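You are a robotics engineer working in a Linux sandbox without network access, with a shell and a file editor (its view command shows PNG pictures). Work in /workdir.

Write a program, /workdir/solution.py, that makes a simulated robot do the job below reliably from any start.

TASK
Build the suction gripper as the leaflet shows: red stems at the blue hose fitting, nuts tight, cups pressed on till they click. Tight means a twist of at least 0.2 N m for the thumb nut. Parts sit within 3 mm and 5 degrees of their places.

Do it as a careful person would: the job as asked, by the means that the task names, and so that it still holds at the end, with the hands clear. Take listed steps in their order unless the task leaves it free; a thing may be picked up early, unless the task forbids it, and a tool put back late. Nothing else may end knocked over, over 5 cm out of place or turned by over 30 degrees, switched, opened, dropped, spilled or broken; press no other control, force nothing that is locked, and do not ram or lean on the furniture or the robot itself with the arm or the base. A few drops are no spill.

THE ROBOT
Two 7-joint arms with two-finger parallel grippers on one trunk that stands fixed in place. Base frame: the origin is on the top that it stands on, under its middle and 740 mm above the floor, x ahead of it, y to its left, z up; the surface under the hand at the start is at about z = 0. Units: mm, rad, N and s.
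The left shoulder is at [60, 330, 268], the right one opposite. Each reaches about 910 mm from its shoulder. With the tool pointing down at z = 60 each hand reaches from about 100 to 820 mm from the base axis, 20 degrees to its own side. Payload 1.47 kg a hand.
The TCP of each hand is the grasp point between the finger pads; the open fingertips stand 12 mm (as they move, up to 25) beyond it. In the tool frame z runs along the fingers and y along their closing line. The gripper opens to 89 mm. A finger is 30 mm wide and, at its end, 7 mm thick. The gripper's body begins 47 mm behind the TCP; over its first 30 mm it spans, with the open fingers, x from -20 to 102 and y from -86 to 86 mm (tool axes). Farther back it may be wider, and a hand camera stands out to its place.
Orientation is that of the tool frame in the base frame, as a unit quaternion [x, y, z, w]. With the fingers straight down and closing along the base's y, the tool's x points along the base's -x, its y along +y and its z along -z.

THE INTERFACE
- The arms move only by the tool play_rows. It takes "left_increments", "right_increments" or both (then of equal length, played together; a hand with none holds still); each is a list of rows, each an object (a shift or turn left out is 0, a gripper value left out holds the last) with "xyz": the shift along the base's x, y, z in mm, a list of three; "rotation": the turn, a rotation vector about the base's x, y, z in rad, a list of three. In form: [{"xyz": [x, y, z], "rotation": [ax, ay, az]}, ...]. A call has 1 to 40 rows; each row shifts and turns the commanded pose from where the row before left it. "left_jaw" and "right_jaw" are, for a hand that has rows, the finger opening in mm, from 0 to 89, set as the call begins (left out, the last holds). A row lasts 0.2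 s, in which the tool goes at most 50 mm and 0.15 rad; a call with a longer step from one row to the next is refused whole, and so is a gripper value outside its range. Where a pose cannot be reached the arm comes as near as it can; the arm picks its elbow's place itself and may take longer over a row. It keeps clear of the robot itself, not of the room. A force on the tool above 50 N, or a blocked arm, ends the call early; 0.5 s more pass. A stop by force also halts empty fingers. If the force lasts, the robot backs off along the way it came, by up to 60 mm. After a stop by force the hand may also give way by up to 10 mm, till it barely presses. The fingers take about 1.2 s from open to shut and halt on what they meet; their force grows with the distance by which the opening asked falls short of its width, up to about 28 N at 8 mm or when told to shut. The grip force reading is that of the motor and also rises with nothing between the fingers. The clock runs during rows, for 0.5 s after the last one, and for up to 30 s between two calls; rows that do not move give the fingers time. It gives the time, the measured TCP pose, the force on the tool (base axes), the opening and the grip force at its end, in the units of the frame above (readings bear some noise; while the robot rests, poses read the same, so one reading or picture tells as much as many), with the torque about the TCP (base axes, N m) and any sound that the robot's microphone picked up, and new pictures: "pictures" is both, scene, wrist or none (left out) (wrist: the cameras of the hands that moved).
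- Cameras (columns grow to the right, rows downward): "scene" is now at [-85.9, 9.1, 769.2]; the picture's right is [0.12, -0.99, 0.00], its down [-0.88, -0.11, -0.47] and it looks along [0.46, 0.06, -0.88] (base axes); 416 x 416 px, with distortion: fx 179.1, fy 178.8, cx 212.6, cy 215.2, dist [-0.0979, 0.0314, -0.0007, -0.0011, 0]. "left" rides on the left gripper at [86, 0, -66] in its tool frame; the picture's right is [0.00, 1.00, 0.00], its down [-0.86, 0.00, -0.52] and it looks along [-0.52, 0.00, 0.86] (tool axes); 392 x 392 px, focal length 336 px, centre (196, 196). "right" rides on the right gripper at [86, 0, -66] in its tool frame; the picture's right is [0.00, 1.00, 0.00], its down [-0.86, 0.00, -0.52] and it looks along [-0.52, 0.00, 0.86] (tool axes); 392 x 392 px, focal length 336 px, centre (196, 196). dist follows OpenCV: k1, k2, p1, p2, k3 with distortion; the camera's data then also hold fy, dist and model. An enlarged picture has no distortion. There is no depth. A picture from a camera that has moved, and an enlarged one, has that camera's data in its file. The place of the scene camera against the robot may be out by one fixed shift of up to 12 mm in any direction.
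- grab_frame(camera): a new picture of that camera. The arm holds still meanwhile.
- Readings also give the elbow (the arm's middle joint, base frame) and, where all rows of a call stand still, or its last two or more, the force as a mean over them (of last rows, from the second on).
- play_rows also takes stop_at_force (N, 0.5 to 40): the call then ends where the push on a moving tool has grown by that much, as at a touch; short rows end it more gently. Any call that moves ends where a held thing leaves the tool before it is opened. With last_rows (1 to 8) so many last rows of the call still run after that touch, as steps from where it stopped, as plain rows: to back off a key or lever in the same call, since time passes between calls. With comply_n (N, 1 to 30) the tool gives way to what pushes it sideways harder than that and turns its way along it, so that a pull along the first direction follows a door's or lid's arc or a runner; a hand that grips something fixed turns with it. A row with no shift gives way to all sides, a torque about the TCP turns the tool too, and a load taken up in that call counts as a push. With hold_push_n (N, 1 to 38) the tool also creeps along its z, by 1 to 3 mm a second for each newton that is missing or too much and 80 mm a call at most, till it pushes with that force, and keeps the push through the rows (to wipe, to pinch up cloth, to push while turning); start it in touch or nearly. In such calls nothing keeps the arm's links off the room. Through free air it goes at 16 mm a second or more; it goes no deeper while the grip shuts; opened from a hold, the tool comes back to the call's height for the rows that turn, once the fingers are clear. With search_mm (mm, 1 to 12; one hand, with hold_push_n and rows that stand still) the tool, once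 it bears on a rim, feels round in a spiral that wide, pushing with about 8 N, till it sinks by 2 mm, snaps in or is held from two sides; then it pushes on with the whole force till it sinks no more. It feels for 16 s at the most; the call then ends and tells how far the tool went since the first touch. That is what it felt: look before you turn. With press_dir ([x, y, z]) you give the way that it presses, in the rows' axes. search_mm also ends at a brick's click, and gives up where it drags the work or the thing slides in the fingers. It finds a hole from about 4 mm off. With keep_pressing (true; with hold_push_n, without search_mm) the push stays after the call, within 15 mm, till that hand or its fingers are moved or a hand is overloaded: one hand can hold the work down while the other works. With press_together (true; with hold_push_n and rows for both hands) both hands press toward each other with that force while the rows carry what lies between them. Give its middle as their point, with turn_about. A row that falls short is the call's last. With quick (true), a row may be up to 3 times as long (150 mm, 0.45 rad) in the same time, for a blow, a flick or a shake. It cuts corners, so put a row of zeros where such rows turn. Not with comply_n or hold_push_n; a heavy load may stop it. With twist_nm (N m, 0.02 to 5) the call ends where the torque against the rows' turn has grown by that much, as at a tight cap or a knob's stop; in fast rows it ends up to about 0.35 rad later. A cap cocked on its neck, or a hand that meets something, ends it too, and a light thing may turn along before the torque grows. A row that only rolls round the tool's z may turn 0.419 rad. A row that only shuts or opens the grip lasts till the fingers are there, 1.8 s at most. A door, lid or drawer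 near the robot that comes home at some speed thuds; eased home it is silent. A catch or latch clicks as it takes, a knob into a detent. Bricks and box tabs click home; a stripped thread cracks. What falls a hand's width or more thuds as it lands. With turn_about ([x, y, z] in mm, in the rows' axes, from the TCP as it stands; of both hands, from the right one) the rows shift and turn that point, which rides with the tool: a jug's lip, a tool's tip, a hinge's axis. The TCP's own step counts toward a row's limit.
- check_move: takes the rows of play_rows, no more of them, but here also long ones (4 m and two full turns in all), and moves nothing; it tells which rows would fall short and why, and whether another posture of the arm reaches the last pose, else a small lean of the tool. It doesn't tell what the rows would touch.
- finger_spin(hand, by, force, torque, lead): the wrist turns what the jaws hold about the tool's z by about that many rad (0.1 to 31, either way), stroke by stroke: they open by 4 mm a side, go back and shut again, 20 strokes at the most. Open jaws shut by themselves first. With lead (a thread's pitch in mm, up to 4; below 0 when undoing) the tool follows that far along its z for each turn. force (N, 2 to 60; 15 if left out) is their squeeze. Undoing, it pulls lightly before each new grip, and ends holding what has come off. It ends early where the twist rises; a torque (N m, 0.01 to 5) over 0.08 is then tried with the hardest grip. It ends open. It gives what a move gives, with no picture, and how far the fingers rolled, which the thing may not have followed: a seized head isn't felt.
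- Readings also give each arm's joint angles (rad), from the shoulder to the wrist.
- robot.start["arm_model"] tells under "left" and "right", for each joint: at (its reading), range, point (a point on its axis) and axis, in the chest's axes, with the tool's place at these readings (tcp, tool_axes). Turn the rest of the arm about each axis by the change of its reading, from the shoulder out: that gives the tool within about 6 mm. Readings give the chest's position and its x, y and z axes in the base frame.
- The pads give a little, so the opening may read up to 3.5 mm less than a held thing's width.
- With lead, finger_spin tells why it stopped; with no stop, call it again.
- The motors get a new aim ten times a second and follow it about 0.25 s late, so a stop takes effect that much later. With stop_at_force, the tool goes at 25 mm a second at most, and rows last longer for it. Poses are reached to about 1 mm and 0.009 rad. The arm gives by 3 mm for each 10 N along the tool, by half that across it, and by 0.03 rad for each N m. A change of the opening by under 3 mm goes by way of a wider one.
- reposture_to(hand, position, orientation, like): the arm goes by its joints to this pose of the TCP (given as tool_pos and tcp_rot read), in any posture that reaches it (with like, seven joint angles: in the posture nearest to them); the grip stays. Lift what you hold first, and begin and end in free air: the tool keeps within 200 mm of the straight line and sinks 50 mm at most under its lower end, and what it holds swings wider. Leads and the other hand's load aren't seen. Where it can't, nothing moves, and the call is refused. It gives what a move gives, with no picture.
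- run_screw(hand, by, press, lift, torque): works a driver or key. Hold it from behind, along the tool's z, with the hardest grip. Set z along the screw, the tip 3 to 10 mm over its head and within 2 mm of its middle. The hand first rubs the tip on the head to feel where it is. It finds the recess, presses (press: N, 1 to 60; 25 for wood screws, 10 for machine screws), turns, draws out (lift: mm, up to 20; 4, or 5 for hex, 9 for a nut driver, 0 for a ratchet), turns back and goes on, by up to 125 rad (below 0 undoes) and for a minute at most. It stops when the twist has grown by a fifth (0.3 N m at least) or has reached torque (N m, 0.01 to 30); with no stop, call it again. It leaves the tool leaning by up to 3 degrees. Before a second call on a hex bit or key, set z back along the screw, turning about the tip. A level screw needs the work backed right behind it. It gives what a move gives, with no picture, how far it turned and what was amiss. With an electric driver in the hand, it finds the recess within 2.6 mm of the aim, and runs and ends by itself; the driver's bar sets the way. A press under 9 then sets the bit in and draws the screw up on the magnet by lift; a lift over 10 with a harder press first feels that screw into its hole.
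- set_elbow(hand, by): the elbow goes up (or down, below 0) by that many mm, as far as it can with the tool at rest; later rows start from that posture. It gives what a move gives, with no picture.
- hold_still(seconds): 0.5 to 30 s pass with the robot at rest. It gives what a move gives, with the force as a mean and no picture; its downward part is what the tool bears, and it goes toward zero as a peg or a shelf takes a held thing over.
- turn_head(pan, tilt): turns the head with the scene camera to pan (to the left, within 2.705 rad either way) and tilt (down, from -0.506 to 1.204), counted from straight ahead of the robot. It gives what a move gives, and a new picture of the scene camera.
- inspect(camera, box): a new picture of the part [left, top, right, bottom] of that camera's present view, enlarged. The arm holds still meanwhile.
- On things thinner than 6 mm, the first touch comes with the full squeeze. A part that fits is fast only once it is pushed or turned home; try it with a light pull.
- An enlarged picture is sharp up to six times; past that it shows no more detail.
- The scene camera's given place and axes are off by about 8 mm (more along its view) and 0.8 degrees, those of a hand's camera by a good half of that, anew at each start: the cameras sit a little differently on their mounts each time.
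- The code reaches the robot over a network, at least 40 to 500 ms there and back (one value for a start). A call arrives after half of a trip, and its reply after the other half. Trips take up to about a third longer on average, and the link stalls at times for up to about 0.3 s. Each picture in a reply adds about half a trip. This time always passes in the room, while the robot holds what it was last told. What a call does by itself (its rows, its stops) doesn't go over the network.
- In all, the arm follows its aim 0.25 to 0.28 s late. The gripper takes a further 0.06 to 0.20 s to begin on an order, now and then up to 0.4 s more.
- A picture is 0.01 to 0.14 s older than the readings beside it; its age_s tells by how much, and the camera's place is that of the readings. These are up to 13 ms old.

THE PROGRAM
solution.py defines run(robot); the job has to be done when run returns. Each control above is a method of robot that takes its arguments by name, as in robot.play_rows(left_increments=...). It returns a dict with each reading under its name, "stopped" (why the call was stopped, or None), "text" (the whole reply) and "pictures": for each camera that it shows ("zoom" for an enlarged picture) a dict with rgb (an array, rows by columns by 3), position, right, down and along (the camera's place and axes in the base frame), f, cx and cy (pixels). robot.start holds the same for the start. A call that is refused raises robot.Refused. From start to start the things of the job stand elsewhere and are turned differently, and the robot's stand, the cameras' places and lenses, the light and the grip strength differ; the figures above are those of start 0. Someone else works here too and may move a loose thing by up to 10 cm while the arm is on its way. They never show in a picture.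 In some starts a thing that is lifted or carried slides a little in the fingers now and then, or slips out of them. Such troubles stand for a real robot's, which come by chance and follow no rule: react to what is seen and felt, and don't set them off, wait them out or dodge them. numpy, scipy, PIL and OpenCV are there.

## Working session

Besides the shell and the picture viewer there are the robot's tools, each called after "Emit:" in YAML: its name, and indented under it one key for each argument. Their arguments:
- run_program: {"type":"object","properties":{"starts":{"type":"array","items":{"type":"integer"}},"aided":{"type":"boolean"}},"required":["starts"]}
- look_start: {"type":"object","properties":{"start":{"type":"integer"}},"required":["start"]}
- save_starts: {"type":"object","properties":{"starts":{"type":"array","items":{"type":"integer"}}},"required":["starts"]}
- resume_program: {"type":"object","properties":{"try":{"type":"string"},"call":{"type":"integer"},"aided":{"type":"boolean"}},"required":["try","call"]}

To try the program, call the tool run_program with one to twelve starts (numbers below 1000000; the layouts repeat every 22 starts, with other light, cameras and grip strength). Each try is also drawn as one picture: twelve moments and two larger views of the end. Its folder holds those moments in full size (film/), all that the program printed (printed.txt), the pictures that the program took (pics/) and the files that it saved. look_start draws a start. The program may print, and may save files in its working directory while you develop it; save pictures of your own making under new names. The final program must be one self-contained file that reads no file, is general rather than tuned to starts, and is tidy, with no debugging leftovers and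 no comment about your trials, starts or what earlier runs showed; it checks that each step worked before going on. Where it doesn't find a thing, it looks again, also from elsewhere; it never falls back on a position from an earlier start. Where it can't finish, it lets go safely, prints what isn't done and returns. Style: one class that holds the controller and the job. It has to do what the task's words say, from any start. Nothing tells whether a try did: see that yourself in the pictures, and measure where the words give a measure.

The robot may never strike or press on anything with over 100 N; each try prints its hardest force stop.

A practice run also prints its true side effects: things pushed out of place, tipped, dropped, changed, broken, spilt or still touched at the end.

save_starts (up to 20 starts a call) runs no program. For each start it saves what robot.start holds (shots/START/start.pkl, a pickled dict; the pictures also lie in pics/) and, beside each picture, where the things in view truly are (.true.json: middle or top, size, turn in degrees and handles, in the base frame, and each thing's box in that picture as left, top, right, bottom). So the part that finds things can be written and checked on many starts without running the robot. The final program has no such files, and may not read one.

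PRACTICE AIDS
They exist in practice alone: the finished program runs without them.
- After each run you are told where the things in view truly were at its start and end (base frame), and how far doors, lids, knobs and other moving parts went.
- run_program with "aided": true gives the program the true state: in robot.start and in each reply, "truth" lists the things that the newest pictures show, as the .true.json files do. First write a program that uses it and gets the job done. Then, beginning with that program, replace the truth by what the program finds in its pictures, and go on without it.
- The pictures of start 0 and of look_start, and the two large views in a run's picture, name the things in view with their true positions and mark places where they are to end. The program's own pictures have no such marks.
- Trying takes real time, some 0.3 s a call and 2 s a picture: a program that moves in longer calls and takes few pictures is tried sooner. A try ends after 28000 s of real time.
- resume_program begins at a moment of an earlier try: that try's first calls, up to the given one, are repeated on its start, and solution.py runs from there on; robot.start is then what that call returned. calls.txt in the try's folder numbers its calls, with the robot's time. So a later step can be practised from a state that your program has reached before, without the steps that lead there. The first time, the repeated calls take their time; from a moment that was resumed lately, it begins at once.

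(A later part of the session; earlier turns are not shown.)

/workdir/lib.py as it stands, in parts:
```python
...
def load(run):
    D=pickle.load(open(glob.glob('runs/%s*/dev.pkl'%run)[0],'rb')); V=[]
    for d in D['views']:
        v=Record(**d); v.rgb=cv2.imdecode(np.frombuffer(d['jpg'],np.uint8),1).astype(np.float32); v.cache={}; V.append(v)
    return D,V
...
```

```bash
cd /workdir && cat src/d_parts.py src/e_detect.py
```

```text
# ---------------------------------------------------------------------------- the parts' shapes
# A part is a record of its kind, the place of its middle and its axes (z runs from its foot to its top).
def make_part(kind, at, axes):
    return Record(kind=kind, at=np.array(at, float), axes=np.array(axes, float), score=0.0, error=1.0)


def height_of(kind):
    return KINDS[kind].profile[-1][0]


def radius_of(kind):
    return max(r for _, r in KINDS[kind].profile)


def tilt_of(part):
    """The angle from upright; filters and bars are alike at both ends."""
    up = part.axes[2, 2]
    return np.arccos(np.clip(abs(up) if part.kind in ("filter", "bar") else up, -1, 1))


def carried(part, at, axes):
    """A part known in the frame (at, axes), in the base frame."""
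    return make_part(part.kind, at + axes @ part.at, axes @ part.axes)


def relative(part, at, axes):
    return make_part(part.kind, (part.at - at) @ axes, axes.T @ part.axes)


def hang(kind, axes):
    """How far the part's lowest point is below its middle."""
    if KINDS[kind].half:
        return np.abs(axes[2]) @ [*KINDS[kind].half, SLAB_Z / 2]
    z, r = np.array(KINDS[kind].profile, float).T
    return np.max(r * np.hypot(*axes[2, :2]) - (z - z[-1] / 2) * axes[2, 2])


@lru_cache(None)
def surface(kind):
    """Points on a part, about its middle."""
    if KINDS[kind].half:
        slab = block_points((0, 0, 0), *KINDS[kind].half, (-SLAB_Z / 2, 0, SLAB_Z / 2), 5)
        pegs = [tube_points((x, y, SLAB_Z / 2), (x, y, SLAB_Z / 2 + 7), 4, 4)
                for x in (-84, -28, 28, 84) for y in (-32, 32) if kind == "board"]
        return np.vstack([slab] + pegs)
    z, r = np.array(KINDS[kind].profile, float).T
    corners = [(a, b) for a, b, c, d in zip(z, r, np.r_[0, r[:-1]], np.r_[r[1:], 0]) if b >= max(c, d)]
    rings = corners + [(a, np.interp(a, z, r)) for a in np.arange(0, z[-1], 5)] + [(0, r[0] / 2), (z[-1], r[-1] / 2)]
    return np.array([b * level(t) + UP * (a - z[-1] / 2) for a, b in rings
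                     for t in np.linspace(0, 2 * np.pi, max(8, int(1.6 * b)), endpoint=False)])


def part_points(part):
    return part.at + surface(part.kind) @ part.axes.T


def circle(radius, z, spacing):
    """Points of a level circle, their tangents and their outward directions."""
    angles = np.linspace(0, 2 * np.pi, max(10, int(2 * np.pi * radius / spacing)), endpoint=False)
    out = np.c_[np.cos(angles), np.sin(angles), 0 * angles]
    return radius * out + UP * z, np.cross(UP, out), out


def slab_edges(kind, eye, spacing):
    half, lines = KINDS[kind].half, []
    for k in (0, 1):
        for side in (1, -1):
            out, along = side * np.eye(3)[k], np.eye(3)[1 - k]
            steps = np.arange(1 - half[1 - k], half[1 - k], spacing * (1, 3)[k])
            for z in (SLAB_Z / 2, -SLAB_Z / 2)[:1 + int(eye @ out > half[k] + 0.15 * eye[2])]:
                points = out * half[k] + UP * z + np.outer(steps, along)
                lines.append((points, along + 0 * points, out + 0 * points))
    for x, r in KINDS[kind].holes:
        for depth in (0.0, CHAMFER):
            points, tangents, out = circle(r + CHAMFER - depth, SLAB_Z / 2 - depth, spacing * 1.5)
            lines.append((points + [x, 0, 0], tangents, out))
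    return [np.vstack(column) for column in zip(*lines)]


def turned_edges(kind, eye, spacing, grey):
    """Outline of a turned part as seen from `eye`; with `grey`, also the edges within the outline."""
    z, r = np.array(KINDS[kind].profile, float).T
    z = z - z[-1] / 2
    normals = unit(np.vstack([[0, -1], np.c_[np.diff(z), -np.diff(r)], [0, 1]]))
    lines = []
    for i in range(len(z)):
        before, after = normals[i], normals[i + 1]
        if before[0] * after[1] - before[1] * after[0] > 0:
            points, tangents, out = circle(r[i], z[i], spacing)
            lines.append((points, tangents, out * (before + after)[0] + UP * (before + after)[1]))
        if i + 1 < len(z) and z[i + 1] - z[i] > 1.2:
            cosine = (r[i] - after[1] * (eye[2] - z[i]) / after[0]) / max(np.hypot(*eye[:2]), 1e-6)
            for side in (1, -1) if abs(cosine) < 1 else ():
                out = level(heading(eye) + side * np.arccos(cosine))
                a, b = r[i] * out + UP * z[i], r[i + 1] * out + UP * z[i + 1]
                count = int(np.linalg.norm(np.cross(b - a, unit(eye))) / spacing) + 1
                points = a + np.outer((np.arange(count) + 0.5) / count, b - a)
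                lines.append((points, unit(b - a) + 0 * points, out * after[0] + UP * after[1] + 0 * points))
    if KINDS[kind].hue is None:
        lines += [circle(1.5, z[-1], spacing / 2)]
    points, tangents, out = [np.vstack(column) for column in zip(*lines)]
    steps = np.geomspace(0.4, 2.2 * max(z[-1], r.max()), 22)
    q = points[:, None] + unit(eye - points)[:, None] * (steps if grey else np.r_[steps, -steps])[:, None]
    hidden = (np.hypot(q[..., 0], q[..., 1]) < np.interp(q[..., 2], z, r) - 0.08) & (np.abs(q[..., 2]) < z[-1] - 0.05)
    shown = ~hidden.any(1)
    return points[shown], tangents[shown], out[shown]


def edges_of(part, view, spacing=1.5, grey=False):
    """Points on the part's visible edges, with the outward normals across the line of sight."""
    eye = (view.at - part.at) @ part.axes
    if KINDS[part.kind].half:
        points, tangents, out = slab_edges(part.kind, eye, spacing)
    else:
        points, tangents, out = turned_edges(part.kind, eye, spacing, grey or KINDS[part.kind].hue is None)
    normals = unit(np.cross(points - eye, tangents))
    normals *= np.where((normals * out).sum(1) < 0, -1, 1)[:, None]
    return part.at + points @ part.axes.T, normals @ part.axes.T


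def behind_box(eye, points, low, high):
    d = points - eye
    d[np.abs(d) < 1e-9] = 1e-9
    a, b = (low - eye) / d, (high - eye) / d
    enter, leave = np.minimum(a, b).max(1), np.maximum(a, b).min(1)
    return (enter < leave) & (enter < 1) & (leave > 0)


def behind_fingers(view, points):
    if not hasattr(view, "tool"):
        return np.zeros(len(points), bool)
    at, axes = view.tool
    eye, points = (view.at - at) @ axes, (points - at) @ axes
    points[:, 1] = np.abs(points[:, 1])
    fingers = hand_boxes(view.width - 0.8, view.width + 1.0)[:2]
    return np.any([behind_box(eye * [1, 0, 1], points, *box) for box in fingers], 0)


# ---------------------------------------------------------------------------- seeing the parts
def colour_of(view):
    """Hue (0 red, pi/2 yellow, -pi/2 blue), saturation and chroma of each pixel, with the colour cast taken out."""
    if "colour" not in view.cache:
        rgb = cv2.GaussianBlur(view.rgb, (0, 0), 0.6)
        pixels = rgb[::4, ::4].reshape(-1, 3) + 1
        plain = pixels[(np.ptp(pixels, axis=1) < 0.25 * pixels.max(1)) & (pixels.max(1) > 35)]
        if len(plain) > 100:
            rgb = rgb / np.median(plain / plain.mean(1, keepdims=True), 0)
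        u, v = rgb[..., 0] - rgb[..., 1], rgb[..., :2].mean(2) - rgb[..., 2]
        chroma = np.hypot(u, v)
        view.cache["colour"] = np.arctan2(v, u), chroma / (rgb.mean(2) + 10), chroma
    return view.cache["colour"]


def likeness(view, kind):
    """The image in which the kind's edges are sought: 1 on its colour and 0 elsewhere, or brightness if it is grey."""
    if KINDS[kind].hue is None:
        return log_grey(view)
    if kind not in view.cache:
        hue, saturation, chroma = colour_of(view)
        gate = np.clip((0.55 - np.abs(wrap(hue - KINDS[kind].hue))) / 0.25, 0, 1)
        strongest, vivid = [cv2.dilate(image * gate, np.ones((5, 5))) for image in (chroma, saturation)]
        mask = np.clip(chroma * gate / (strongest + 1), 0, 0.85) / 0.85 * np.clip((vivid - 0.15) / 0.2, 0, 1)
        view.cache[kind] = mask.astype(np.float32)
    return view.cache[kind]


def filling(part, view):
    """The share of the part's face that has its colour in the picture."""
    points = part.at + surface(part.kind) * (0.6, 0.6, 0.9) @ part.axes.T
    pixels = project(view, points)
    pixels = pixels[in_picture(view, pixels) & ~behind_fingers(view, points)]
    if not len(pixels):
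        return 0.0
    hue, saturation, _ = [image[tuple(np.round(pixels).astype(int).T[::-1])] for image in colour_of(view)]
    if KINDS[part.kind].hue is None:
        return np.mean(saturation < 0.25)
    return np.mean((saturation > 0.2) * np.clip((0.26 - np.abs(wrap(hue - KINDS[part.kind].hue))) / 0.12, 0, 1))


def seek_edges(part, view, reach, grey=False):
    """For each edge point in sight: how far out (mm) the picture's edge lies, and how clear it is (0 to 1)."""
    grey = grey or KINDS[part.kind].hue is None
    points, normals = edges_of(part, view, grey=grey)
    pixels = project(view, points)
    shown = in_picture(view, pixels, 2) & ~behind_fingers(view, points)
    if shown.sum() < 8:
        return None
    points, normals, pixels = points[shown], normals[shown], pixels[shown]
    outward = project(view, points + normals) - pixels
    scale = np.median(np.linalg.norm(outward, axis=1))
    step = max(0.5 / scale, reach / 20)
    offsets = np.arange(-1, 1.001, 1 / (np.ceil(reach / step) + 4)) * (np.ceil(reach / step) + 4) * step
    places = pixels[:, None] + offsets[:, None] * outward[:, None]
    aside = outward[:, None, ::-1] * [1, -1] * max(0.4, 0.8 / scale)
    image = log_grey(view) if grey else likeness(view, part.kind)
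    lines = np.mean([sample(image, places + k * aside) for k in (-1, 0, 1)], 0)
    slope = -ndimage.gaussian_filter1d(lines, 1.5, axis=1, order=1, mode="nearest") / (step * scale)
    slope = np.abs(slope) if grey else slope
    clear = np.clip(slope * max(1.0, 2 * step * scale) / (0.025 if grey else 0.1), 0, None)
    peak = (slope[:, 1:-1] >= slope[:, :-2]) & (slope[:, 1:-1] > slope[:, 2:])
    k = 1 + np.argmax(peak * np.minimum(clear, 1 + 0.1 * clear)[:, 1:-1] * np.exp(-(offsets[1:-1] / reach) ** 2), 1)
    rows = np.arange(len(k))
    a, b, c = slope[rows, k - 1], slope[rows, k], slope[rows, k + 1]
    offset = offsets[k] + step * np.clip(0.5 * (c - a) / np.maximum(2 * b - a - c, 1e-9), -0.5, 0.5)
    clear = np.clip(1.4 * clear[rows, k] - 0.4, 0, 1) * peak[rows, k - 1]
    return Record(points=points, normals=normals, offset=offset, pixel=1 / scale, share=shown.mean(), clear=clear,
                  borne=clear * np.exp(-0.5 * (offset / (0.45 + 0.45 / scale)) ** 2))


def agreement(part, views):
    """The share of the part's edges that the pictures bear out, if its colour is right too."""
    scores = []
    for view in views:
        edges = seek_edges(part, view, 1.5)
        if edges is None:
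            scores.append(0.0)
            continue
        score = edges.borne.mean()
        if part.kind == "bar":
            inner = np.abs((edges.points - part.at) @ part.axes[:, 1]) < radius_of("bar") - 0.5
            score = np.sqrt(edges.borne[inner].mean() * edges.borne[~inner].mean()) if 0 < inner.mean() < 1 else 0.0
        scores.append(score * min(1.0, edges.share / 0.5) * min(1.0, filling(part, view) / 0.75))
    return float(np.mean(scores))


def fit_part(start, views, slack, frame=np.eye(3), reaches=(4, 3, 2, 1.2, 1)):
    """Moves a part onto its edges in the views. `slack`: the expected shifts and turns along the axes of `frame`."""
    part = make_part(start.kind, start.at, start.axes)
    stiffness = np.diag(1 / np.asarray(slack, float) ** 2)
    for reach in reaches:
        found = [e for e in (seek_edges(part, view, reach) for view in views) if e is not None]
        if not found:
            return part
        jacobian = np.vstack([np.c_[e.normals @ frame, np.cross(e.points - part.at, e.normals) @ frame] for e in found])
        offset, clear, spread = np.concatenate(
            [[e.offset, e.clear, 0 * e.offset + 0.25 * reach + 0.2 * e.pixel] for e in found], 1)
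        moved = np.r_[(part.at - start.at) @ frame, rotvec(part.axes @ start.axes.T) @ frame]
        change = np.zeros(6)
        for _ in range(5):
            weight = 0.15 * clear / (spread ** 2 + (offset - jacobian @ change) ** 2 * 2)
            change = np.linalg.solve(jacobian.T * weight @ jacobian + stiffness,
                                     jacobian.T @ (weight * offset) - stiffness @ moved)
        part.at, part.axes = part.at + frame @ change[:3], turn(frame @ change[3:]) @ part.axes
    part.score = agreement(part, views)
    return part


RESTING = (30, 30, 0.02, 0.002, 0.002, 1)


def resting_axes(kind, lying=True):
    tilts = KINDS[kind].tilts[:None if lying else 1]
    return [turn(UP * yaw) @ turn([0, tilt, 0]) for tilt in tilts
            for yaw in np.arange(0, np.pi if kind == "filter" else 2 * np.pi, np.pi / 8 if np.sin(tilt) > 0.1 else 7)]


def slope_maps(view, kind, shrink):
    """Edge directions for matching: signed for a colour, doubled in angle for grey."""
    if (kind, shrink) not in view.cache:
        image = likeness(view, kind)
        size = len(image) // shrink
        image = cv2.resize(image[:size * shrink, :size * shrink], (size, size), interpolation=cv2.INTER_AREA)
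        slope = (cv2.Sobel(image, cv2.CV_32F, 1, 0) + 1j * cv2.Sobel(image, cv2.CV_32F, 0, 1)) / 8
        length = np.abs(slope) + 1e-9
        field = (slope / length) ** 2 * length / (length + 0.025) if KINDS[kind].hue is None else -slope / (length + 0.08)
        view.cache[kind, shrink] = np.pad(ndimage.gaussian_filter(field, 0.6).astype(np.complex64), 200)
    return view.cache[kind, shrink]


def match(view, kind, pixel, reach, floor, lying=True):
    """For each way to rest on `floor`, the best place within `reach` pixels of `pixel`; the best first."""
    distance = np.linalg.norm(on_plane(view, pixel, floor + 10) - view.at)
    shrink = max(1, int(0.9 * view.f / distance))
    field, n = slope_maps(view, kind, shrink), int(np.clip(reach / shrink, 1, 60))
    found = []
    for axes in resting_axes(kind, lying):
        z = floor + hang(kind, axes)
        points, normals = edges_of(make_part(kind, on_plane(view, pixel, z), axes), view, 2.0)
        pixels = project(view, points)
        outward = unit(project(view, points + normals) - pixels) @ [1, -1j]
        spots = np.clip(np.round((pixels + 0.5) / shrink - 0.5).astype(int) + 200, n, len(field) - n - 1)
        total = np.zeros((2 * n + 1, 2 * n + 1), np.complex64)
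        for (u, v), way in zip(spots, outward ** (2 if KINDS[kind].hue is None else 1)):
            total += field[v - n:v + n + 1, u - n:u + n + 1] * np.complex64(way)
        v, u = np.unravel_index(np.argmax(total.real), total.shape)
        part = make_part(kind, on_plane(view, pixel + shrink * np.array([u - n, v - n]), z), axes)
        part.score = total.real[v, u] / len(spots)
        found.append(part)
    return sorted(found, key=lambda part: -part.score)


def candidates(view, kind):
    """(pixel, reach) of the places in a picture where a turned part of this kind may be."""
    if KINDS[kind].hue is None:
        busy = np.abs(slope_maps(view, kind, 1))[200:-200, 200:-200] > 0.5
        return [(np.array([u + 20.0, v + 20.0]), 20) for u in range(0, len(busy), 40) for v in range(0, len(busy), 40)
                if busy[max(v - 8, 0):v + 48, max(u - 8, 0):u + 48].sum() > 25]
    count, labels, stats, middles = cv2.connectedComponentsWithStats((likeness(view, kind) > 0.5).astype(np.uint8))
    found = []
    for k in range(1, count):
        scale = view.f / np.linalg.norm(on_plane(view, middles[k], 10) - view.at)
        area = stats[k, cv2.CC_STAT_AREA] / (scale ** 2 * np.pi * radius_of(kind) ** 2)
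        if 0.3 < area < 7:
            rows, columns = np.nonzero(labels == k)
            ends = np.c_[columns, rows][[columns.argmin(), columns.argmax(), rows.argmin(), rows.argmax()]]
            inward = ends + unit(middles[k] - ends) * scale * radius_of(kind)
            found += [(p, 9 * scale) for p in ([middles[k]] if area < 1.7 else [middles[k], *inward])]
    return found


def find_bars(view, middle, half):
    def rate(flat):
        down, across = np.gradient(flat.astype(np.float32))
        length = np.hypot(down, across) + 1e-9
        strength = length / (length + 0.03)
        lines = strength * (down ** 2 - across ** 2) / length ** 2
        sides = [np.maximum(box_mean(lines, 2, 104, 0, 0, y), 0) for y in (12, -12)]
        holes = np.mean([box_mean(strength, 2, r, r, x) for x, r in KINDS["bar"].holes], 0)
        plain = np.mean([box_mean(strength, 2, 16, 6, x) for x in (-66, 0, 66)], 0)
        return np.sqrt(sides[0] * sides[1]) * np.maximum(holes - plain, 0)

    bars = []
    for rating, pose in scan(view, [log_grey(view)], middle, half, SLAB_Z, 2.0, np.arange(0, np.pi, 0.035), rate)[:40]:
        at = np.r_[pose[:2], SLAB_Z / 2]
        if rating > 0.05 and all(np.linalg.norm(at - other.at) > 22 for other in bars):
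            bars.append(fit_part(make_part("bar", at, turn(UP * pose[2])), [view], RESTING))
    return bars


def out_of_sight(eye, points, manifold, leaflet):
    """Whether the points lie in or behind the manifold or the leaflet."""
    hidden = np.zeros(len(points), bool)
    slope = np.arctan2(LEAFLET_DEPTH, LEAFLET_Z)
    for pose, lean, low, high in ((manifold, 0, (-110, -50, 27), (110, 50, PLATE_Z)), (manifold, 0, (-62, -62, 0), (62, 62, 27)),
                                  (manifold, 0, (110, -9, 29), (144, 9, 47)),
                                  (leaflet, slope, (0, -LEAFLET_HALF, -40), (90, LEAFLET_HALF, 285))):
        axes, at = turn(UP * pose[2]) @ turn([0, lean, 0]), np.r_[pose[:2], 0]
        hidden |= behind_box((eye - at) @ axes, (points - at) @ axes, np.array(low), np.array(high))
    return hidden


def on_bench(points, manifold):
    """Whether the points lie on the stretch of bench where the kit is laid out."""
    local = (points - np.r_[manifold[:2], 0]) @ turn(UP * manifold[2])
    return (np.abs(local[..., 0]) < 760) & (np.abs(local[..., 1]) < 380)


def crosses(eye, point, part):
    """Whether the line of sight to a point runs through a part."""
    return np.linalg.norm(np.cross(part_points(part) - eye, unit(point - eye)), axis=1).min() < 3.0


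def separation(part, other):
    """The distance from a part's middle to another's; a bar counts along its whole length."""
    local = (part.at - other.at) @ other.axes
    return np.linalg.norm(local - [np.clip(local[0], -95, 95) * (other.kind == "bar"), 0, 0])


def merit(part):
    """The score, less a little for the rarer ways to lie."""
    return part.score - (tilt_of(part) > 0.5) * (0.02 if part.kind == "cup" else 0.15)


def find_board(view, manifold, leaflet):
    """The pale parts board, if the picture shows it."""
    x, y = KINDS["board"].half
    rims = [((x / 2 - 4, 0), (i * x / 2, j * y), (0, 4 * j)) for i, j in CORNERS]
    rims += [((0, y / 2 - 4), (i * x, j * y / 2), (4 * i, 0)) for i, j in CORNERS]

    def rate(flat):
        steps = [box_mean(flat, 4, *size, *np.subtract(place, out)) - box_mean(flat, 4, *size, *np.add(place, out))
                 for size, place, out in rims]
        slope = np.hypot(*np.gradient(flat))
        return np.sqrt(np.clip(steps, 0, 0.15)).mean(0) * (1.3 - box_mean(np.minimum(slope / 0.06, 1), 4, x - 12, y - 12))

    middle = on_plane(view, np.full(2, len(view.rgb) / 2), SLAB_Z)
    boards = []
    for _, pose in scan(view, [log_grey(view)], middle, 280, SLAB_Z, 4.0, np.arange(0, np.pi, 0.05), rate)[:60]:
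        board = make_part("board", np.r_[pose[:2], SLAB_Z / 2], turn(UP * pose[2]))
        if out_of_sight(view.at, part_points(board), manifold, leaflet).mean() < 0.15:
            boards.append(fit_part(board, [view], RESTING, reaches=(7, 5, 3, 2)))
    return max((board for board in boards if board.score > 0.55), key=merit, default=None)


def floors_at(view, pixel, manifold, taken):
    """The heights of what a part seen at this pixel may rest on: the manifold's plate, a bar on it, or else the bench."""
    tops = [(np.r_[manifold[:2], PLATE_Z], turn(UP * manifold[2]), PLATE_HALF)]
    tops += [(bar.at + UP * SLAB_Z / 2, bar.axes, KINDS["bar"].half) for bar in taken if bar.kind == "bar"]
    return [at[2] for at, axes, half in tops
            if np.all(np.abs((on_plane(view, pixel, at[2] + 8) - at) @ axes)[:2] < np.add(half, 3))] or [0.0]


def detect(view, kinds, manifold, leaflet, taken=(), toppled=False):
    """The loose parts of these kinds that a picture shows, the surest first.

    taken: the parts that are accounted for. toppled: whether grey stems may be lying.
    """
    found = []
    for kind in kinds:
        if kind == "bar":
            corners = on_plane(view, np.array([[0.2, 0.25], [0.8, 0.25], [0.2, 0.8], [0.8, 0.8]]) * len(view.rgb), SLAB_Z)
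            middle = corners.mean(0)
            bars = find_bars(view, middle, min(1.3 * np.linalg.norm(corners - middle, axis=1).max(), 260))
            found += [bar for bar in bars if out_of_sight(view.at, part_points(bar), manifold, leaflet).mean() < 0.3]
            continue
        for pixel, reach, floor in ((pixel, reach, floor) for pixel, reach in candidates(view, kind)
                                    for floor in floors_at(view, pixel, manifold, taken)):
            place = on_plane(view, pixel, floor + min(height_of(kind) / 2, 12))[None]
            if np.linalg.norm(place - view.at) > 1100 or not on_bench(place, manifold)[0]:
                continue
            if out_of_sight(view.at, place, manifold, leaflet)[0] or behind_fingers(view, place)[0]:
                continue
            guesses = match(view, kind, pixel, reach, floor, toppled or KINDS[kind].hue is not None)
            found += [fit_part(guess, [view], RESTING) for guess in guesses[:4] if guess.score > max(0.2, 0.8 * guesses[0].score)]
    kept = []
    for part in sorted(found, key=lambda part: -merit(part)):
        alike = [other for other in [*taken, *kept] if other.kind == part.kind]
        before = [other for other in [*taken, *kept] if other.kind != "bar" or any(other is t for t in taken)]
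        if part.score < 0.3 or any(separation(part, other) < 1.6 * radius_of(part.kind) for other in alike):
            continue
        if part.kind == "bar" or merit(part) > 0.75 or not any(crosses(view.at, part.at, other) for other in before):
            kept.append(part)
    return kept


def locate(part, views):
    """A part's pose from views on different sides, whatever it rests on and however it lies."""
    if KINDS[part.kind].half:
        return fit_part(part, views, (8, 8, 2, 0.01, 0.02, 0.1), part.axes, reaches=(6, 4, 3, 2, 1.2, 1))
    floor, guesses = part.at[2] - hang(part.kind, part.axes), [part]
    for view in views[-2:]:
        reach = 12 * view.f / np.linalg.norm(part.at - view.at)
        for z in (0.0, SLAB_Z) if floor < 25 else (floor,):
            guesses += match(view, part.kind, project(view, part.at), reach, z)[:4]
    fits = sorted((fit_part(guess, views, (5, 5, 3, 0.15, 0.15, 0.3)) for guess in guesses), key=lambda p: -p.score)

    def support(fit):
        inner = [edges.borne for edges in (seek_edges(fit, view, 1.5, grey=True) for view in views) if edges is not None]
        sunk = max(0.0, hang(fit.kind, fit.axes) - fit.at[2] - 1)
        return merit(fit) + 0.6 * np.mean([borne.mean() for borne in inner] or [0]) - 0.1 * sunk

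    best = max((fit for fit in fits if fit.score >= fits[0].score - 0.15), key=support)
    if np.sin(tilt_of(best)) < 0.2:
        upright = make_part(best.kind, best.at, np.diag([1, *np.sign(best.axes[2, [2, 2]])]))
        upright = fit_part(upright, views, (5, 5, 3, 0.002, 0.002, 1), reaches=(2, 1.2, 1))
        best = upright if upright.score > best.score - 0.1 else best
    for z in (0.0, SLAB_Z, PLATE_Z, PLATE_Z + SPACER + SLAB_Z):
        if abs(best.at[2] - hang(best.kind, best.axes) - z) < 1.8:
            best.at[2] = z + hang(best.kind, best.axes)
            best = fit_part(best, views, RESTING, reaches=(1.2, 1))
    return best


def is_bare(view, place, taken):
    """Whether the picture shows plain bench round a place."""
    grey, places, seen = top_view(view, log_grey(view), (*place[:2], 0), 44, 44, 0, 1.0)
    points = places.reshape(-1, 3)
    seen = seen.ravel() & (np.linalg.norm(points - place, axis=1) < 44) & ~behind_fingers(view, points)
    for part in taken:
        if np.linalg.norm(part.at - view.at) < 200:
            seen &= cKDTree(rays(view, project(view, part_points(part)))).query(unit(points - view.at))[0] > 0.04
    seen = ndimage.binary_erosion(seen.reshape(grey.shape), iterations=4)
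    slope = ndimage.gaussian_gradient_magnitude(grey, 1.0)
    return seen.sum() > 2000 and np.sum(slope[seen] > 0.04) < 12
```

```bash
cd /workdir && grep -h "finger_spin" runs/01[0-8]*/log.txt | cut -c1-520 | sort | awk 'NR%4==0' | head -24; grep -h -A6 "finger_spin" runs/016_start7/log.txt | cut -c1-330 | head -30; diff <(sed -n '/def tighten/,/def install/p' src_v2/j_job.py) /dev/null
```

```text
 414  760.2      > finger_spin {'hand': 'left', 'by': 25, 'lead': 1.0, 'torque': 0.30000000000000004} | fingers rolled: 2.95 strokes: 4 stopped: the twist at the wrist rose to the torque asked for | F [0.1, 0.8, -0.4] M [-0.01, 0.01, 0.0] w 38.6 z 100.8
 517  715.1      > finger_spin {'hand': 'right', 'by': 25, 'lead': 1.0, 'torque': 0.30000000000000004} | fingers rolled: 18.169 strokes: 7 | F [-0.3, -0.7, 0.2] M [0.01, -0.01, 0.03] w 38.6 z 104.6
 543 1150.0      > finger_spin {'hand': 'right', 'by': 25, 'lead': 1.0, 'torque': 0.30000000000000004} | fingers rolled: 19.199 strokes: 7 | F [0.7, 0.7, -0.1] M [-0.01, -0.01, 0.0] w 38.8 z 106.3
 549  825.3      > finger_spin {'hand': 'left', 'by': 25, 'lead': 1.0, 'torque': 0.30000000000000004} | fingers rolled: 19.199 strokes: 7 | F [-0.7, 0.4, -0.6] M [0.01, 0.02, 0.01] w 38.3 z 105.9
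 551  910.6      > finger_spin {'hand': 'left', 'by': 25, 'lead': 1.0, 'torque': 0.30000000000000004} | fingers rolled: 1.484 strokes: 3 stopped: the twist at the wrist rose to the torque asked for | F [0.0, 1.0, 0.5] M [-0.01, 0.0, 0.0] w 38.3 z 103.5
 555 1305.3      > finger_spin {'hand': 'right', 'by': 25, 'lead': 1.0, 'torque': 0.4} | fingers rolled: 3.211 strokes: 4 stopped: it turns too hard, or the strokes slip, at about 0.35 N m | F [0.1, 0.3, -0.5] M [-0.03, 0.01, -0.01] w 38.4 z 97.8
 560  908.5    > finger_spin {'hand': 'left', 'by': 12.5, 'lead': 1.0, 'torque': 0.3} | fingers rolled: 0.0 strokes: 0 stopped: the jaws are shut, and hold nothing | F [0.5, 0.5, -0.4] M [0.04, 0.02, 0.01] w 0.0 z 114.0
 568  917.9    > finger_spin {'hand': 'left', 'by': 12.5, 'lead': 1.0, 'torque': 0.3} | fingers rolled: 0.0 strokes: 0 stopped: the jaws are shut, and hold nothing | F [0.3, 0.7, -0.6] M [0.0, 0.03, 0.01] w 0.0 z 114.0
 572 1056.3      > finger_spin {'hand': 'right', 'by': 25, 'lead': 1.0, 'torque': 0.30000000000000004} | fingers rolled: 2.356 strokes: 3 stopped: the twist at the wrist rose to the torque asked for | F [-0.2, 1.0, 0.2] M [0.01, 0.03, -0.01] w 39.2 z 104.1
 580 1344.6      > finger_spin {'hand': 'right', 'by': 25, 'lead': 1.0, 'torque': 0.30000000000000004} | fingers rolled: 19.199 strokes: 7 | F [-0.2, -0.2, 0.0] M [-0.02, 0.03, 0.0] w 39.0 z 106.9
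 589 1011.4      > finger_spin {'hand': 'right', 'by': 25, 'lead': 1.0, 'torque': 0.4} | fingers rolled: 18.5 strokes: 7 | F [0.7, -0.2, 0.3] M [-0.02, 0.04, 0.0] w 38.8 z 105.3
 592 1104.2      > finger_spin {'hand': 'right', 'by': 25, 'lead': 1.0, 'torque': 0.30000000000000004} | fingers rolled: 15.533 strokes: 6 | F [-0.2, -0.4, -0.3] M [0.01, 0.01, -0.02] w 38.5 z 103.3
 595 1111.3      > finger_spin {'hand': 'right', 'by': 25, 'lead': 1.0, 'torque': 0.30000000000000004} | fingers rolled: 15.359 strokes: 6 | F [-0.1, 0.0, 0.2] M [0.02, 0.02, 0.02] w 39.7 z 104.5
 610 1184.4      > finger_spin {'hand': 'left', 'by': 25, 'lead': 1.0, 'torque': 0.30000000000000004} | fingers rolled: 18.326 strokes: 7 | F [-0.2, -0.7, 0.6] M [0.02, -0.01, -0.01] w 39.0 z 106.3
 629 1258.1      > finger_spin {'hand': 'right', 'by': 25, 'lead': 1.0, 'torque': 0.30000000000000004} | fingers rolled: 18.5 strokes: 7 | F [-0.4, 0.6, 0.5] M [0.0, 0.05, 0.02] w 38.4 z 105.9
 634 1359.5      > finger_spin {'hand': 'right', 'by': 25, 'lead': 1.0, 'torque': 0.30000000000000004} | fingers rolled: 0.017 strokes: 2 stopped: the twist at the wrist rose to the torque asked for | F [0.1, -0.6, -0.3] M [0.02, -0.02, -0.02] w 38.2 z 100.9
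 679 1489.7      > finger_spin {'hand': 'right', 'by': 25, 'lead': 1.0, 'torque': 0.30000000000000004} | fingers rolled: 15.708 strokes: 6 | F [0.3, 0.0, 0.5] M [-0.03, 0.02, 0.0] w 39.6 z 101.7
 682 1592.3      > finger_spin {'hand': 'left', 'by': 25, 'lead': 1.0, 'torque': 0.30000000000000004} | fingers rolled: 1.484 strokes: 3 stopped: the twist at the wrist rose to the torque asked for | F [-0.9, 0.0, -0.4] M [0.03, 0.01, 0.03] w 39.2 z 103.2
 702 1603.6      > finger_spin {'hand': 'right', 'by': 25, 'lead': 1.0, 'torque': 0.30000000000000004} | fingers rolled: 2.339 strokes: 3 stopped: the twist at the wrist rose to the torque asked for | F [-0.7, 0.0, 0.1] M [0.0, -0.02, -0.02] w 38.3 z 104.7
 728 1840.0      > finger_spin {'hand': 'left', 'by': 25, 'lead': 1.0, 'torque': 0.30000000000000004} | fingers rolled: 0.524 strokes: 2 stopped: the twist at the wrist rose to the torque asked for | F [0.3, 0.0, 0.7] M [0.02, 0.04, 0.0] w 37.9 z 101.0
 589 1011.4      > finger_spin {'hand': 'right', 'by': 25, 'lead': 1.0, 'torque': 0.4} | fingers rolled: 18.5 strokes: 7 | F [0.7, -0.2, 0.3] M [-0.02, 0.04, 0.0] w 38.8 z 105.3
 590 1073.2      > finger_spin {'hand': 'right', 'by': 25, 'lead': 1.0, 'torque': 0.4} | fingers rolled: 15.708 strokes: 6 | F [-0.5, 0.3, 0.2] M [-0.01, 0.02, -0.02] w 39.2 z 103.3
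 591 1110.7      > finger_spin {'hand': 'right', 'by': 25, 'lead': 1.0, 'torque': 0.4} | fingers rolled: 4.52 strokes: 4 stopped: the twist at the wrist rose to the torque asked for | F [0.7, -0.2, 0.6] M [0.03, -0.01, 0.0] w 38.4 z 102.7
 594 1142.2      > finger_spin {'hand': 'right', 'by': 25, 'lead': 1.0, 'torque': 0.4} | fingers rolled: 2.932 strokes: 4 stopped: the twist at the wrist rose to the torque asked for | F [0.3, -0.4, -0.3] M [0.04, 0.05, 0.01] w 37.9 z 100.5
 597 1197.3      > finger_spin {'hand': 'right', 'by': 25, 'lead': 1.0, 'torque': 0.4} | fingers rolled: 5.847 strokes: 7 stopped: the twist at the wrist rose to the torque asked for | F [0.0, -0.7, -0.2] M [0.0, 0.0, 0.01] w 38.2 z 98.5
 600 1228.0      > finger_spin {'hand': 'right', 'by': 25, 'lead': 1.0, 'torque': 0.4} | fingers rolled: 1.536 strokes: 3 stopped: it turns too hard, or the strokes slip, at about 0.38 N m | F [-1.1, -0.3, 0.8] M [-0.02, -0.01, 0.0] w 38.3 z 97.7
 602 1231.4   tighten -> True M [0.02, 0.01, 0.28] z 98.7
 606 1235.3   confirm -> 10 True true-err [-0.5  1.1  0. ] T0
 606 1235.3  install -> True
 606 1235.3  install 11 nut [331.5 185.3  81. ] T0 s0.00 real 1664
 622 1264.8   examine -> True left nut [ 255.9 -135.3    9. ] T0 s0.92 true-err [-0.1 -0.3 -0. ] T0
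 631 1279.0    check_held -> at [ 0.62  0.03 20.72] axis [-0. -0. -1.] s0.73 true-err [-0.6  0.2 -0.2] T0
1,25d0
<     def tighten(self, hand, seat):
<         """Starts the held nut on its thread, runs it down and tries its twist. Returns whether it is tight."""
<         self.play(hand, [(np.zeros(3), -0.13 * UP)] * 12, hold_push_n=4, twist_nm=0.15,
<                   turn_about=(self.measured(hand)[1] @ self.held[hand].at).tolist())
<         middle = np.array([0, 0, fingertip(KINDS["nut"].width) - 2.7])
<         pose = np.r_[seat.at + UP * (self.above_seat(hand, seat) + middle[2]), self.pose(hand)[3], 0]
<         self.set_jaw(hand, KINDS["nut"].width + 10)
<         self.held[hand] = None
<         pose[3] -= wrist_roll(hand, pose)
<         self.close_in(hand, np.r_[pose[:3], self.pose(hand)[3], 0], middle, UP, (0,))
<         self.glide(hand, pose)
<         self.close_in(hand, pose, middle, UP, (0,))
<         for _ in range(7):
<             stopped = self.call("finger_spin", hand=hand, by=25, lead=LEAD, torque=2 * TIGHT)["stopped"]
<             self.aim[hand] = self.measured(hand)
<             if stopped:
<                 self.set_jaw(hand, 0)
<                 if self.width(hand) < KINDS["nut"].width - 5:
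<                     return False
<                 self.play(hand, [(np.zeros(3), -0.015 * UP)] * 4 + [(np.zeros(3), np.zeros(3))] * 2)
<                 if self.readings[hand + "_moment"][2] > 1.3 * TIGHT:
<                     return True
<         return False
< 
<     def install(self, number):
```

```bash
cd /workdir && cat > /tmp/q.py <<'E'
import pickle,glob
exec(open('lib.py').read())
D=pickle.load(open('runs/019_start16/dev.pkl','rb'))
for v in D['views'][-3:]:
    for o in v['truth'] or []:
        if 'nut' in o['name']: print(v['n'],o)
E
python /tmp/q.py; ls runs/019_start16; sed -n 195,200p runs/019_start16/calls.txt; cat lib.py | head -20
```

```text
245 {'name': 'thumb nut', 'centre': [78.0, -93.0, 46.0], 'size': [26.0, 26.0, 18.0], 'yaw': 40.0, 'tilt': 0, 'foot_top_z': [37.0, 56.0]}
245 {'name': 'thumb nut', 'centre': [222.0, 234.0, 81.0], 'size': [26.0, 26.0, 18.0], 'yaw': 48.0, 'tilt': 0, 'foot_top_z': [72.0, 90.0]}
245 {'name': 'thumb nut', 'centre': [109.0, -234.0, 9.0], 'size': [26.0, 26.0, 18.0], 'yaw': -144.0, 'tilt': 0, 'foot_top_z': [0.0, 18.0]}
245 {'name': 'thumb nut', 'centre': [313.0, -209.0, 9.0], 'size': [26.0, 26.0, 18.0], 'yaw': -92.0, 'tilt': 0, 'foot_top_z': [0.0, 18.0]}
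251 {'name': 'thumb nut', 'centre': [223.0, 43.0, 110.0], 'size': [26.0, 26.0, 18.0], 'yaw': 10.0, 'tilt': 1, 'foot_top_z': [101.0, 119.0]}
251 {'name': 'thumb nut', 'centre': [222.0, 234.0, 81.0], 'size': [26.0, 26.0, 18.0], 'yaw': 48.0, 'tilt': 0, 'foot_top_z': [72.0, 90.0]}
251 {'name': 'thumb nut', 'centre': [109.0, -234.0, 9.0], 'size': [26.0, 26.0, 18.0], 'yaw': -144.0, 'tilt': 0, 'foot_top_z': [0.0, 18.0]}
251 {'name': 'thumb nut', 'centre': [313.0, -209.0, 9.0], 'size': [26.0, 26.0, 18.0], 'yaw': -92.0, 'tilt': 0, 'foot_top_z': [0.0, 18.0]}
314 {'name': 'thumb nut', 'centre': [222.0, 46.0, 81.0], 'size': [26.0, 26.0, 18.0], 'yaw': -102.0, 'tilt': 0, 'foot_top_z': [72.0, 90.0]}
314 {'name': 'thumb nut', 'centre': [222.0, 234.0, 81.0], 'size': [26.0, 26.0, 18.0], 'yaw': 48.0, 'tilt': 0, 'foot_top_z': [72.0, 90.0]}
314 {'name': 'thumb nut', 'centre': [109.0, -234.0, 9.0], 'size': [26.0, 26.0, 18.0], 'yaw': -144.0, 'tilt': 0, 'foot_top_z': [0.0, 18.0]}
314 {'name': 'thumb nut', 'centre': [313.0, -209.0, 9.0], 'size': [26.0, 26.0, 18.0], 'yaw': -92.0, 'tilt': 0, 'foot_top_z': [0.0, 18.0]}
calls.txt
dev.pkl
film
film.png
log.txt
pics
printed.txt
solution.py
195 357.4 s play_rows
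196 358.4 s play_rows
197 362.9 s play_rows
198 365.5 s play_rows
199 367.6 s play_rows
200 369.6 s play_rows
import glob,pickle,json,time,sys
from PIL import Image
exec(compile(''.join(open(f).read() for f in sorted(glob.glob('src/[a-y]_*.py'))),'solution.py','exec'))
np.set_printoptions(precision=2,suppress=True,linewidth=200)
def toview(l):
    v=Record(**l); v.rgb=l['rgb'].astype(np.float32); v.cache={}; return v
def grid(ims,out='v/a.png',cols=4,size=392):
    rows=(len(ims)+cols-1)//cols
    im=Image.new('RGB',(cols*size,rows*size))
    for i,a in enumerate(ims): im.paste(Image.fromarray(np.clip(a,0,255).astype(np.uint8)).resize((size,size),Image.LANCZOS),((i%cols)*size,(i//cols)*size))
    im.save(out)
def draw(view,parts,scale=1):
    im=cv2.resize(np.clip(view.rgb,0,255).astype(np.uint8),None,fx=scale,fy=scale,interpolation=cv2.INTER_CUBIC)
    for p in parts:
        for u,v in (project(view,edges_of(p,view,1.0)[0])+.5)*scale-.5: cv2.circle(im,(int(round(u)),int(round(v))),0 if scale<2 else 1,(0,255,0),-1)
        u,v=project(view,p.at)*scale; cv2.putText(im,'%s %.2f'%(p.kind[:3],p.score),(int(u)+10,int(v)-12),0,.4*max(1,scale*.6),(255,0,255))
    return im
def show(p): return '%s %s tilt %.1f az %.0f sc %.2f'%(p.kind,p.at.round(1),np.degrees(np.arccos(np.clip(p.axes[2,2],-1,1))),np.degrees(heading(p.axes[:,0 if p.kind=='bar' else 2])),p.score)
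def load(run):
    D=pickle.load(open(glob.glob('runs/%s*/dev.pkl'%run)[0],'rb')); V=[]
```

```bash
cd /workdir && cat > solution.py <<'E'
import numpy as np
from scipy.spatial.transform import Rotation as R
def run(robot):
    H='left'
    def nut():
        r=robot.grab_frame(camera=H)
        o=min((o for o in r['truth'] if 'nut' in o['name']),key=lambda o:np.linalg.norm(np.array(o['centre'])-[222,234,81]))
        return o['yaw'],o['centre']
    def rep(tag,r):
        m=R.from_quat(r[H+'_tcp_rot']).as_matrix()
        print(tag,'|',(r['stopped'] or '')[:60],'| M',r[H+'_moment'],'F',r[H+'_wrist_force'],'w',r[H+'_grip_width'],'gf',r[H+'_grip_force'],'yaw %.1f'%np.degrees(np.arctan2(m[1,1],m[0,1])),'t',r['t'],flush=True)
    def rows(a,jaw=None,**k):
        if jaw is not None: k[H+'_jaw']=jaw
        return robot.play_rows(**{H+'_increments':[{'rotation':[0,0,x]} for x in a]},**k)
    print(nut())
    def yaw(r):
        m=R.from_quat(r[H+'_tcp_rot']).as_matrix(); return np.arctan2(m[1,1],m[0,1])
    y0=yaw(robot.start)
    for tn,sp in ((0.1,.02),(0.15,.02),(0.2,.02),(0.25,.02),(0.3,.02),(0.3,.05),(0.35,.02),(0.35,.05),(0.4,.05)):
        r=rows([0],33.0)
        d=(y0-yaw(r)+np.pi)%(2*np.pi)-np.pi
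        r=rows([d/8]*8)
        r=rows([0,0],0.0); rep('grip',r)
        r=rows([-sp]*30,twist_nm=tn); rep('twist %.2f at %.2f'%(tn,sp),r)
        r=robot.hold_still(seconds=0.5); rep('   hold',r)
        print('   nut',nut())
    for tq in (0.3,0.4,0.5):
        r=rows([0],33.0)
        d=(y0-yaw(r)+np.pi)%(2*np.pi)-np.pi
        r=rows([d/12]*12)
        r=robot.finger_spin(hand=H,by=1.0,torque=tq,lead=1.0); rep('spin %.1f'%tq,r); print(r['text'][-300:]); print('   nut',nut())
E
```

```text
(no output)
```

Emit:
resume_program:
  try: "019_start16"
  call: 197
  aided: true

```text
start 16: the program ran to its end; ended at 515 s after 67 calls; force stops 0; side effects: none; picture: runs/020_start16/film.png
truly, at the start (base frame, mm): long stem middle [217.0, -82.0, 34.0], turned -101.0 degrees; dust filter middle [374.0, 215.0, 9.0], turned -119.0 degrees; long stem middle [176.0, 29.0, 34.0], turned 35.0 degrees; short stem middle [316.0, -107.0, 25.0], turned -96.0 degrees; short stem middle [355.0, -288.0, 25.0], turned 56.0 degrees; clamp bar middle [381.0, 439.0, 5.0], turned 90.0 degrees; clamp bar middle [461.0, -172.0, 5.0], turned -148.0 degrees; thumb nut middle [77.0, -92.0, 9.0], turned 39.0 degrees; suction cup middle [418.0, 540.0, 13.0], turned -40.0 degrees; thumb nut middle [123.0, -8.0, 9.0], turned 83.0 degrees; suction cup middle [411.0, 477.0, 14.0], turned 93.0 degrees; thumb nut middle [109.0, -234.0, 9.0], turned -144.0 degrees; suction cup middle [356.0, 446.0, 13.0], turned -171.0 degrees; thumb nut middle [313.0, -209.0, 9.0], turned -92.0 degrees; suction cup middle [244.0, 333.0, 23.0], turned -101.0 degrees; leaflet middle [536.0, 178.0, 133.0], turned -94.0 degrees
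truly, at the end (base frame, mm): long stem middle [217.0, -82.0, 34.0], turned -101.0 degrees; long stem middle [176.0, 29.0, 34.0], turned 35.0 degrees; short stem middle [316.0, -107.0, 25.0], turned -96.0 degrees; short stem middle [355.0, -288.0, 25.0], turned 56.0 degrees; clamp bar middle [221.0, 141.0, 67.0], turned -90.0 degrees; thumb nut middle [77.0, -92.0, 9.0], turned 39.0 degrees; thumb nut middle [222.0, 234.0, 81.0], turned 42.0 degrees; thumb nut middle [109.0, -234.0, 9.0], turned -144.0 degrees; suction cup middle [372.0, 139.0, 13.0], turned 128.0 degrees; thumb nut middle [313.0, -209.0, 9.0], turned -92.0 degrees; suction cup middle [244.0, 333.0, 23.0], turned -101.0 degrees; parts board middle [252.0, 435.0, 9.0], turned -88.0 degrees; leaflet middle [536.0, 178.0, 133.0], turned -94.0 degrees; torch middle [617.0, -300.0, 22.0], turned -104.0 degrees
4, -0.05, 0.18] F [-0.5, -0.2, 0.6] w 25.3 gf 27.8 yaw 32.1 t 434.5
   hold |  | M [-0.07, -0.09, 0.05] F [-0.9, 1.6, 0.2] w 25.3 gf 28.1 yaw 31.8 t 435.8
   nut (46.0, [222.0, 234.0, 81.0])
grip |  | M [0.26, 0.1, 0.02] F [-0.7, 0.4, 0.1] w 25.2 gf 27.9 yaw 117.7 t 441.8
twist 0.35 at 0.02 |  | M [-0.01, -0.02, 0.33] F [-2.1, -2.1, -0.5] w 25.7 gf 27.6 yaw 83.5 t 449.8
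   hold |  | M [0.11, 0.09, 0.17] F [-2.0, -2.0, 0.0] w 25.7 gf 27.7 yaw 83.2 t 451.1
   nut (44.0, [222.0, 234.0, 81.0])
grip |  | M [0.26, 0.09, -0.07] F [0.3, -1.7, 0.9] w 25.3 gf 28.4 yaw 117.4 t 456.8
twist 0.35 at 0.05 | stopped in row 2 (left hand): the torque grew by the amount  | M [0.22, 0.09, -0.12] F [0.3, -0.6, -0.3] w 25.3 gf 28.0 yaw 116.2 t 458.0
   hold |  | M [0.24, 0.06, -0.02] F [1.3, -1.1, 0.9] w 25.3 gf 28.3 yaw 116.5 t 459.3
   nut (44.0, [222.0, 234.0, 81.0])
grip |  | M [-0.29, -0.11, 0.13] F [0.1, -0.2, 0.5] w 25.3 gf 27.5 yaw 117.5 t 465.0
twist 0.40 at 0.05 | stopped in row 3 (left hand): the torque grew by the amount  | M [-0.26, -0.11, 0.03] F [-0.6, 1.2, 0.0] w 25.3 gf 28.2 yaw 115.5 t 466.3
   hold |  | M [-0.2, -0.04, 0.27] F [-1.3, 0.0, 0.2] w 25.3 gf 27.7 yaw 115.9 t 467.6
   nut (44.0, [222.0, 234.0, 81.0])
spin 0.3 |  | M [-0.04, 0.02, -0.01] F [-0.5, 1.1, -2.0] w 38.4 gf 0.0 yaw 61.6 t 488.7
: 34.6
right_grip_force: 0.1
right_joint angles: [0.654, -0.283, -0.175, 2.07, -0.045, 1.346, -0.288]
right_elbow: [38.1, -356.5, 563.6]
chest position: [-0.0, -0.2, 268.0]
chest axes: [[1.0, 0.0, 0.0], [0.0, 1.0, 0.0], [0.0, 0.0, 1.0]]
head pan, tilt: [0.344, 1.141]
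fingers rolled: 0.995
strokes: 2
   nut (43.0, [222.0, 234.0, 81.0])
spin 0.4 |  | M [-0.02, 0.03, -0.03] F [0.3, 0.1, -0.2] w 37.9 gf 0.1 yaw 60.6 t 501.4
: 34.6
right_grip_force: 0.1
right_joint angles: [0.654, -0.283, -0.175, 2.07, -0.045, 1.346, -0.288]
right_elbow: [38.1, -356.5, 563.6]
chest position: [-0.0, -0.2, 268.0]
chest axes: [[1.0, 0.0, 0.0], [0.0, 1.0, 0.0], [0.0, 0.0, 1.0]]
head pan, tilt: [0.344, 1.141]
fingers rolled: 0.995
strokes: 1
   nut (42.0, [222.0, 234.0, 81.0])
spin 0.5 |  | M [0.01, 0.02, 0.01] F [-0.5, -0.2, 0.2] w 38.1 gf 0.0 yaw 60.2 t 514.5
: 34.6
right_grip_force: 0.0
right_joint angles: [0.654, -0.283, -0.175, 2.07, -0.045, 1.346, -0.288]
right_elbow: [38.1, -356.5, 563.6]
chest position: [-0.0, -0.2, 268.0]
chest axes: [[1.0, 0.0, 0.0], [0.0, 1.0, 0.0], [0.0, 0.0, 1.0]]
head pan, tilt: [0.344, 1.141]
fingers rolled: 0.995
strokes: 1
   nut (42.0, [222.0, 234.0, 81.0])
```

```bash
cd /workdir && head -44 runs/020_start16/printed.txt | cut -c1-220
```

```text
(73.0, [222.0, 234.0, 81.0])
grip |  | M [-0.23, -0.08, 0.09] F [-0.7, 0.7, -0.4] w 25.3 gf 28.1 yaw 117.4 t 369.0
twist 0.10 at 0.02 | stopped in row 2 (left hand): the torque grew by the amount  | M [-0.22, -0.06, 0.04] F [-1.5, 0.8, 0.1] w 25.3 gf 27.9 yaw 116.7 t 370.2
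   hold |  | M [-0.12, -0.15, 0.05] F [0.4, 0.4, 0.7] w 25.3 gf 27.7 yaw 116.8 t 371.6
   nut (72.0, [222.0, 234.0, 81.0])
grip |  | M [-0.01, 0.01, -0.04] F [0.4, -3.1, 0.2] w 25.0 gf 27.9 yaw 117.9 t 377.4
twist 0.15 at 0.02 | stopped in row 7 (left hand): the torque grew by the amount  | M [0.24, 0.18, -0.11] F [-0.2, -0.1, -0.6] w 25.0 gf 27.8 yaw 111.0 t 380.5
   hold |  | M [0.21, 0.01, -0.15] F [0.4, -1.5, -0.3] w 25.0 gf 27.8 yaw 111.1 t 381.8
   nut (66.0, [222.0, 234.0, 81.0])
grip |  | M [0.04, 0.03, -0.02] F [-0.4, 1.5, 1.0] w 25.5 gf 28.2 yaw 117.9 t 387.6
twist 0.20 at 0.02 | stopped in row 9 (left hand): the torque grew by the amount  | M [0.26, 0.07, -0.16] F [0.4, -0.6, -0.4] w 25.2 gf 27.3 yaw 109.3 t 391.8
   hold |  | M [0.22, 0.12, -0.06] F [0.9, -0.6, 0.1] w 25.2 gf 27.4 yaw 109.5 t 393.1
   nut (63.0, [222.0, 234.0, 81.0])
grip |  | M [-0.03, 0.05, 0.02] F [1.5, -0.4, 0.2] w 25.6 gf 27.6 yaw 117.4 t 399.1
twist 0.25 at 0.02 | stopped in row 13 (left hand): the torque grew by the amount | M [0.04, 0.07, -0.14] F [-0.4, 0.3, 0.2] w 24.8 gf 27.9 yaw 104.6 t 404.1
   hold |  | M [0.25, 0.12, -0.1] F [-0.4, -0.1, 0.1] w 24.8 gf 28.0 yaw 104.9 t 405.4
   nut (60.0, [222.0, 234.0, 81.0])
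grip |  | M [0.14, 0.07, -0.06] F [1.1, -0.8, -0.2] w 26.0 gf 27.7 yaw 117.7 t 411.3
twist 0.30 at 0.02 | stopped in row 16 (left hand): the torque grew by the amount | M [-0.26, -0.11, -0.04] F [0.7, 1.5, 0.6] w 24.8 gf 27.8 yaw 100.7 t 417.7
   hold |  | M [0.21, 0.08, -0.11] F [0.1, -0.1, 0.2] w 24.8 gf 28.1 yaw 100.9 t 419.0
   nut (56.0, [222.0, 234.0, 81.0])
grip |  | M [-0.23, -0.14, 0.09] F [0.5, -3.9, -0.3] w 26.0 gf 27.5 yaw 117.4 t 425.2
twist 0.30 at 0.05 |  | M [0.04, -0.05, 0.18] F [-0.5, -0.2, 0.6] w 25.3 gf 27.8 yaw 32.1 t 434.5
   hold |  | M [-0.07, -0.09, 0.05] F [-0.9, 1.6, 0.2] w 25.3 gf 28.1 yaw 31.8 t 435.8
   nut (46.0, [222.0, 234.0, 81.0])
grip |  | M [0.26, 0.1, 0.02] F [-0.7, 0.4, 0.1] w 25.2 gf 27.9 yaw 117.7 t 441.8
twist 0.35 at 0.02 |  | M [-0.01, -0.02, 0.33] F [-2.1, -2.1, -0.5] w 25.7 gf 27.6 yaw 83.5 t 449.8
   hold |  | M [0.11, 0.09, 0.17] F [-2.0, -2.0, 0.0] w 25.7 gf 27.7 yaw 83.2 t 451.1
   nut (44.0, [222.0, 234.0, 81.0])
grip |  | M [0.26, 0.09, -0.07] F [0.3, -1.7, 0.9] w 25.3 gf 28.4 yaw 117.4 t 456.8
twist 0.35 at 0.05 | stopped in row 2 (left hand): the torque grew by the amount  | M [0.22, 0.09, -0.12] F [0.3, -0.6, -0.3] w 25.3 gf 28.0 yaw 116.2 t 458.0
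   hold |  | M [0.24, 0.06, -0.02] F [1.3, -1.1, 0.9] w 25.3 gf 28.3 yaw 116.5 t 459.3
   nut (44.0, [222.0, 234.0, 81.0])
grip |  | M [-0.29, -0.11, 0.13] F [0.1, -0.2, 0.5] w 25.3 gf 27.5 yaw 117.5 t 465.0
twist 0.40 at 0.05 | stopped in row 3 (left hand): the torque grew by the amount  | M [-0.26, -0.11, 0.03] F [-0.6, 1.2, 0.0] w 25.3 gf 28.2 yaw 115.5 t 466.3
   hold |  | M [-0.2, -0.04, 0.27] F [-1.3, 0.0, 0.2] w 25.3 gf 27.7 yaw 115.9 t 467.6
   nut (44.0, [222.0, 234.0, 81.0])
spin 0.3 |  | M [-0.04, 0.02, -0.01] F [-0.5, 1.1, -2.0] w 38.4 gf 0.0 yaw 61.6 t 488.7
: 34.6
right_grip_force: 0.1
right_joint angles: [0.654, -0.283, -0.175, 2.07, -0.045, 1.346, -0.288]
right_elbow: [38.1, -356.5, 563.6]
chest position: [-0.0, -0.2, 268.0]
chest axes: [[1.0, 0.0, 0.0], [0.0, 1.0, 0.0], [0.0, 0.0, 1.0]]
```

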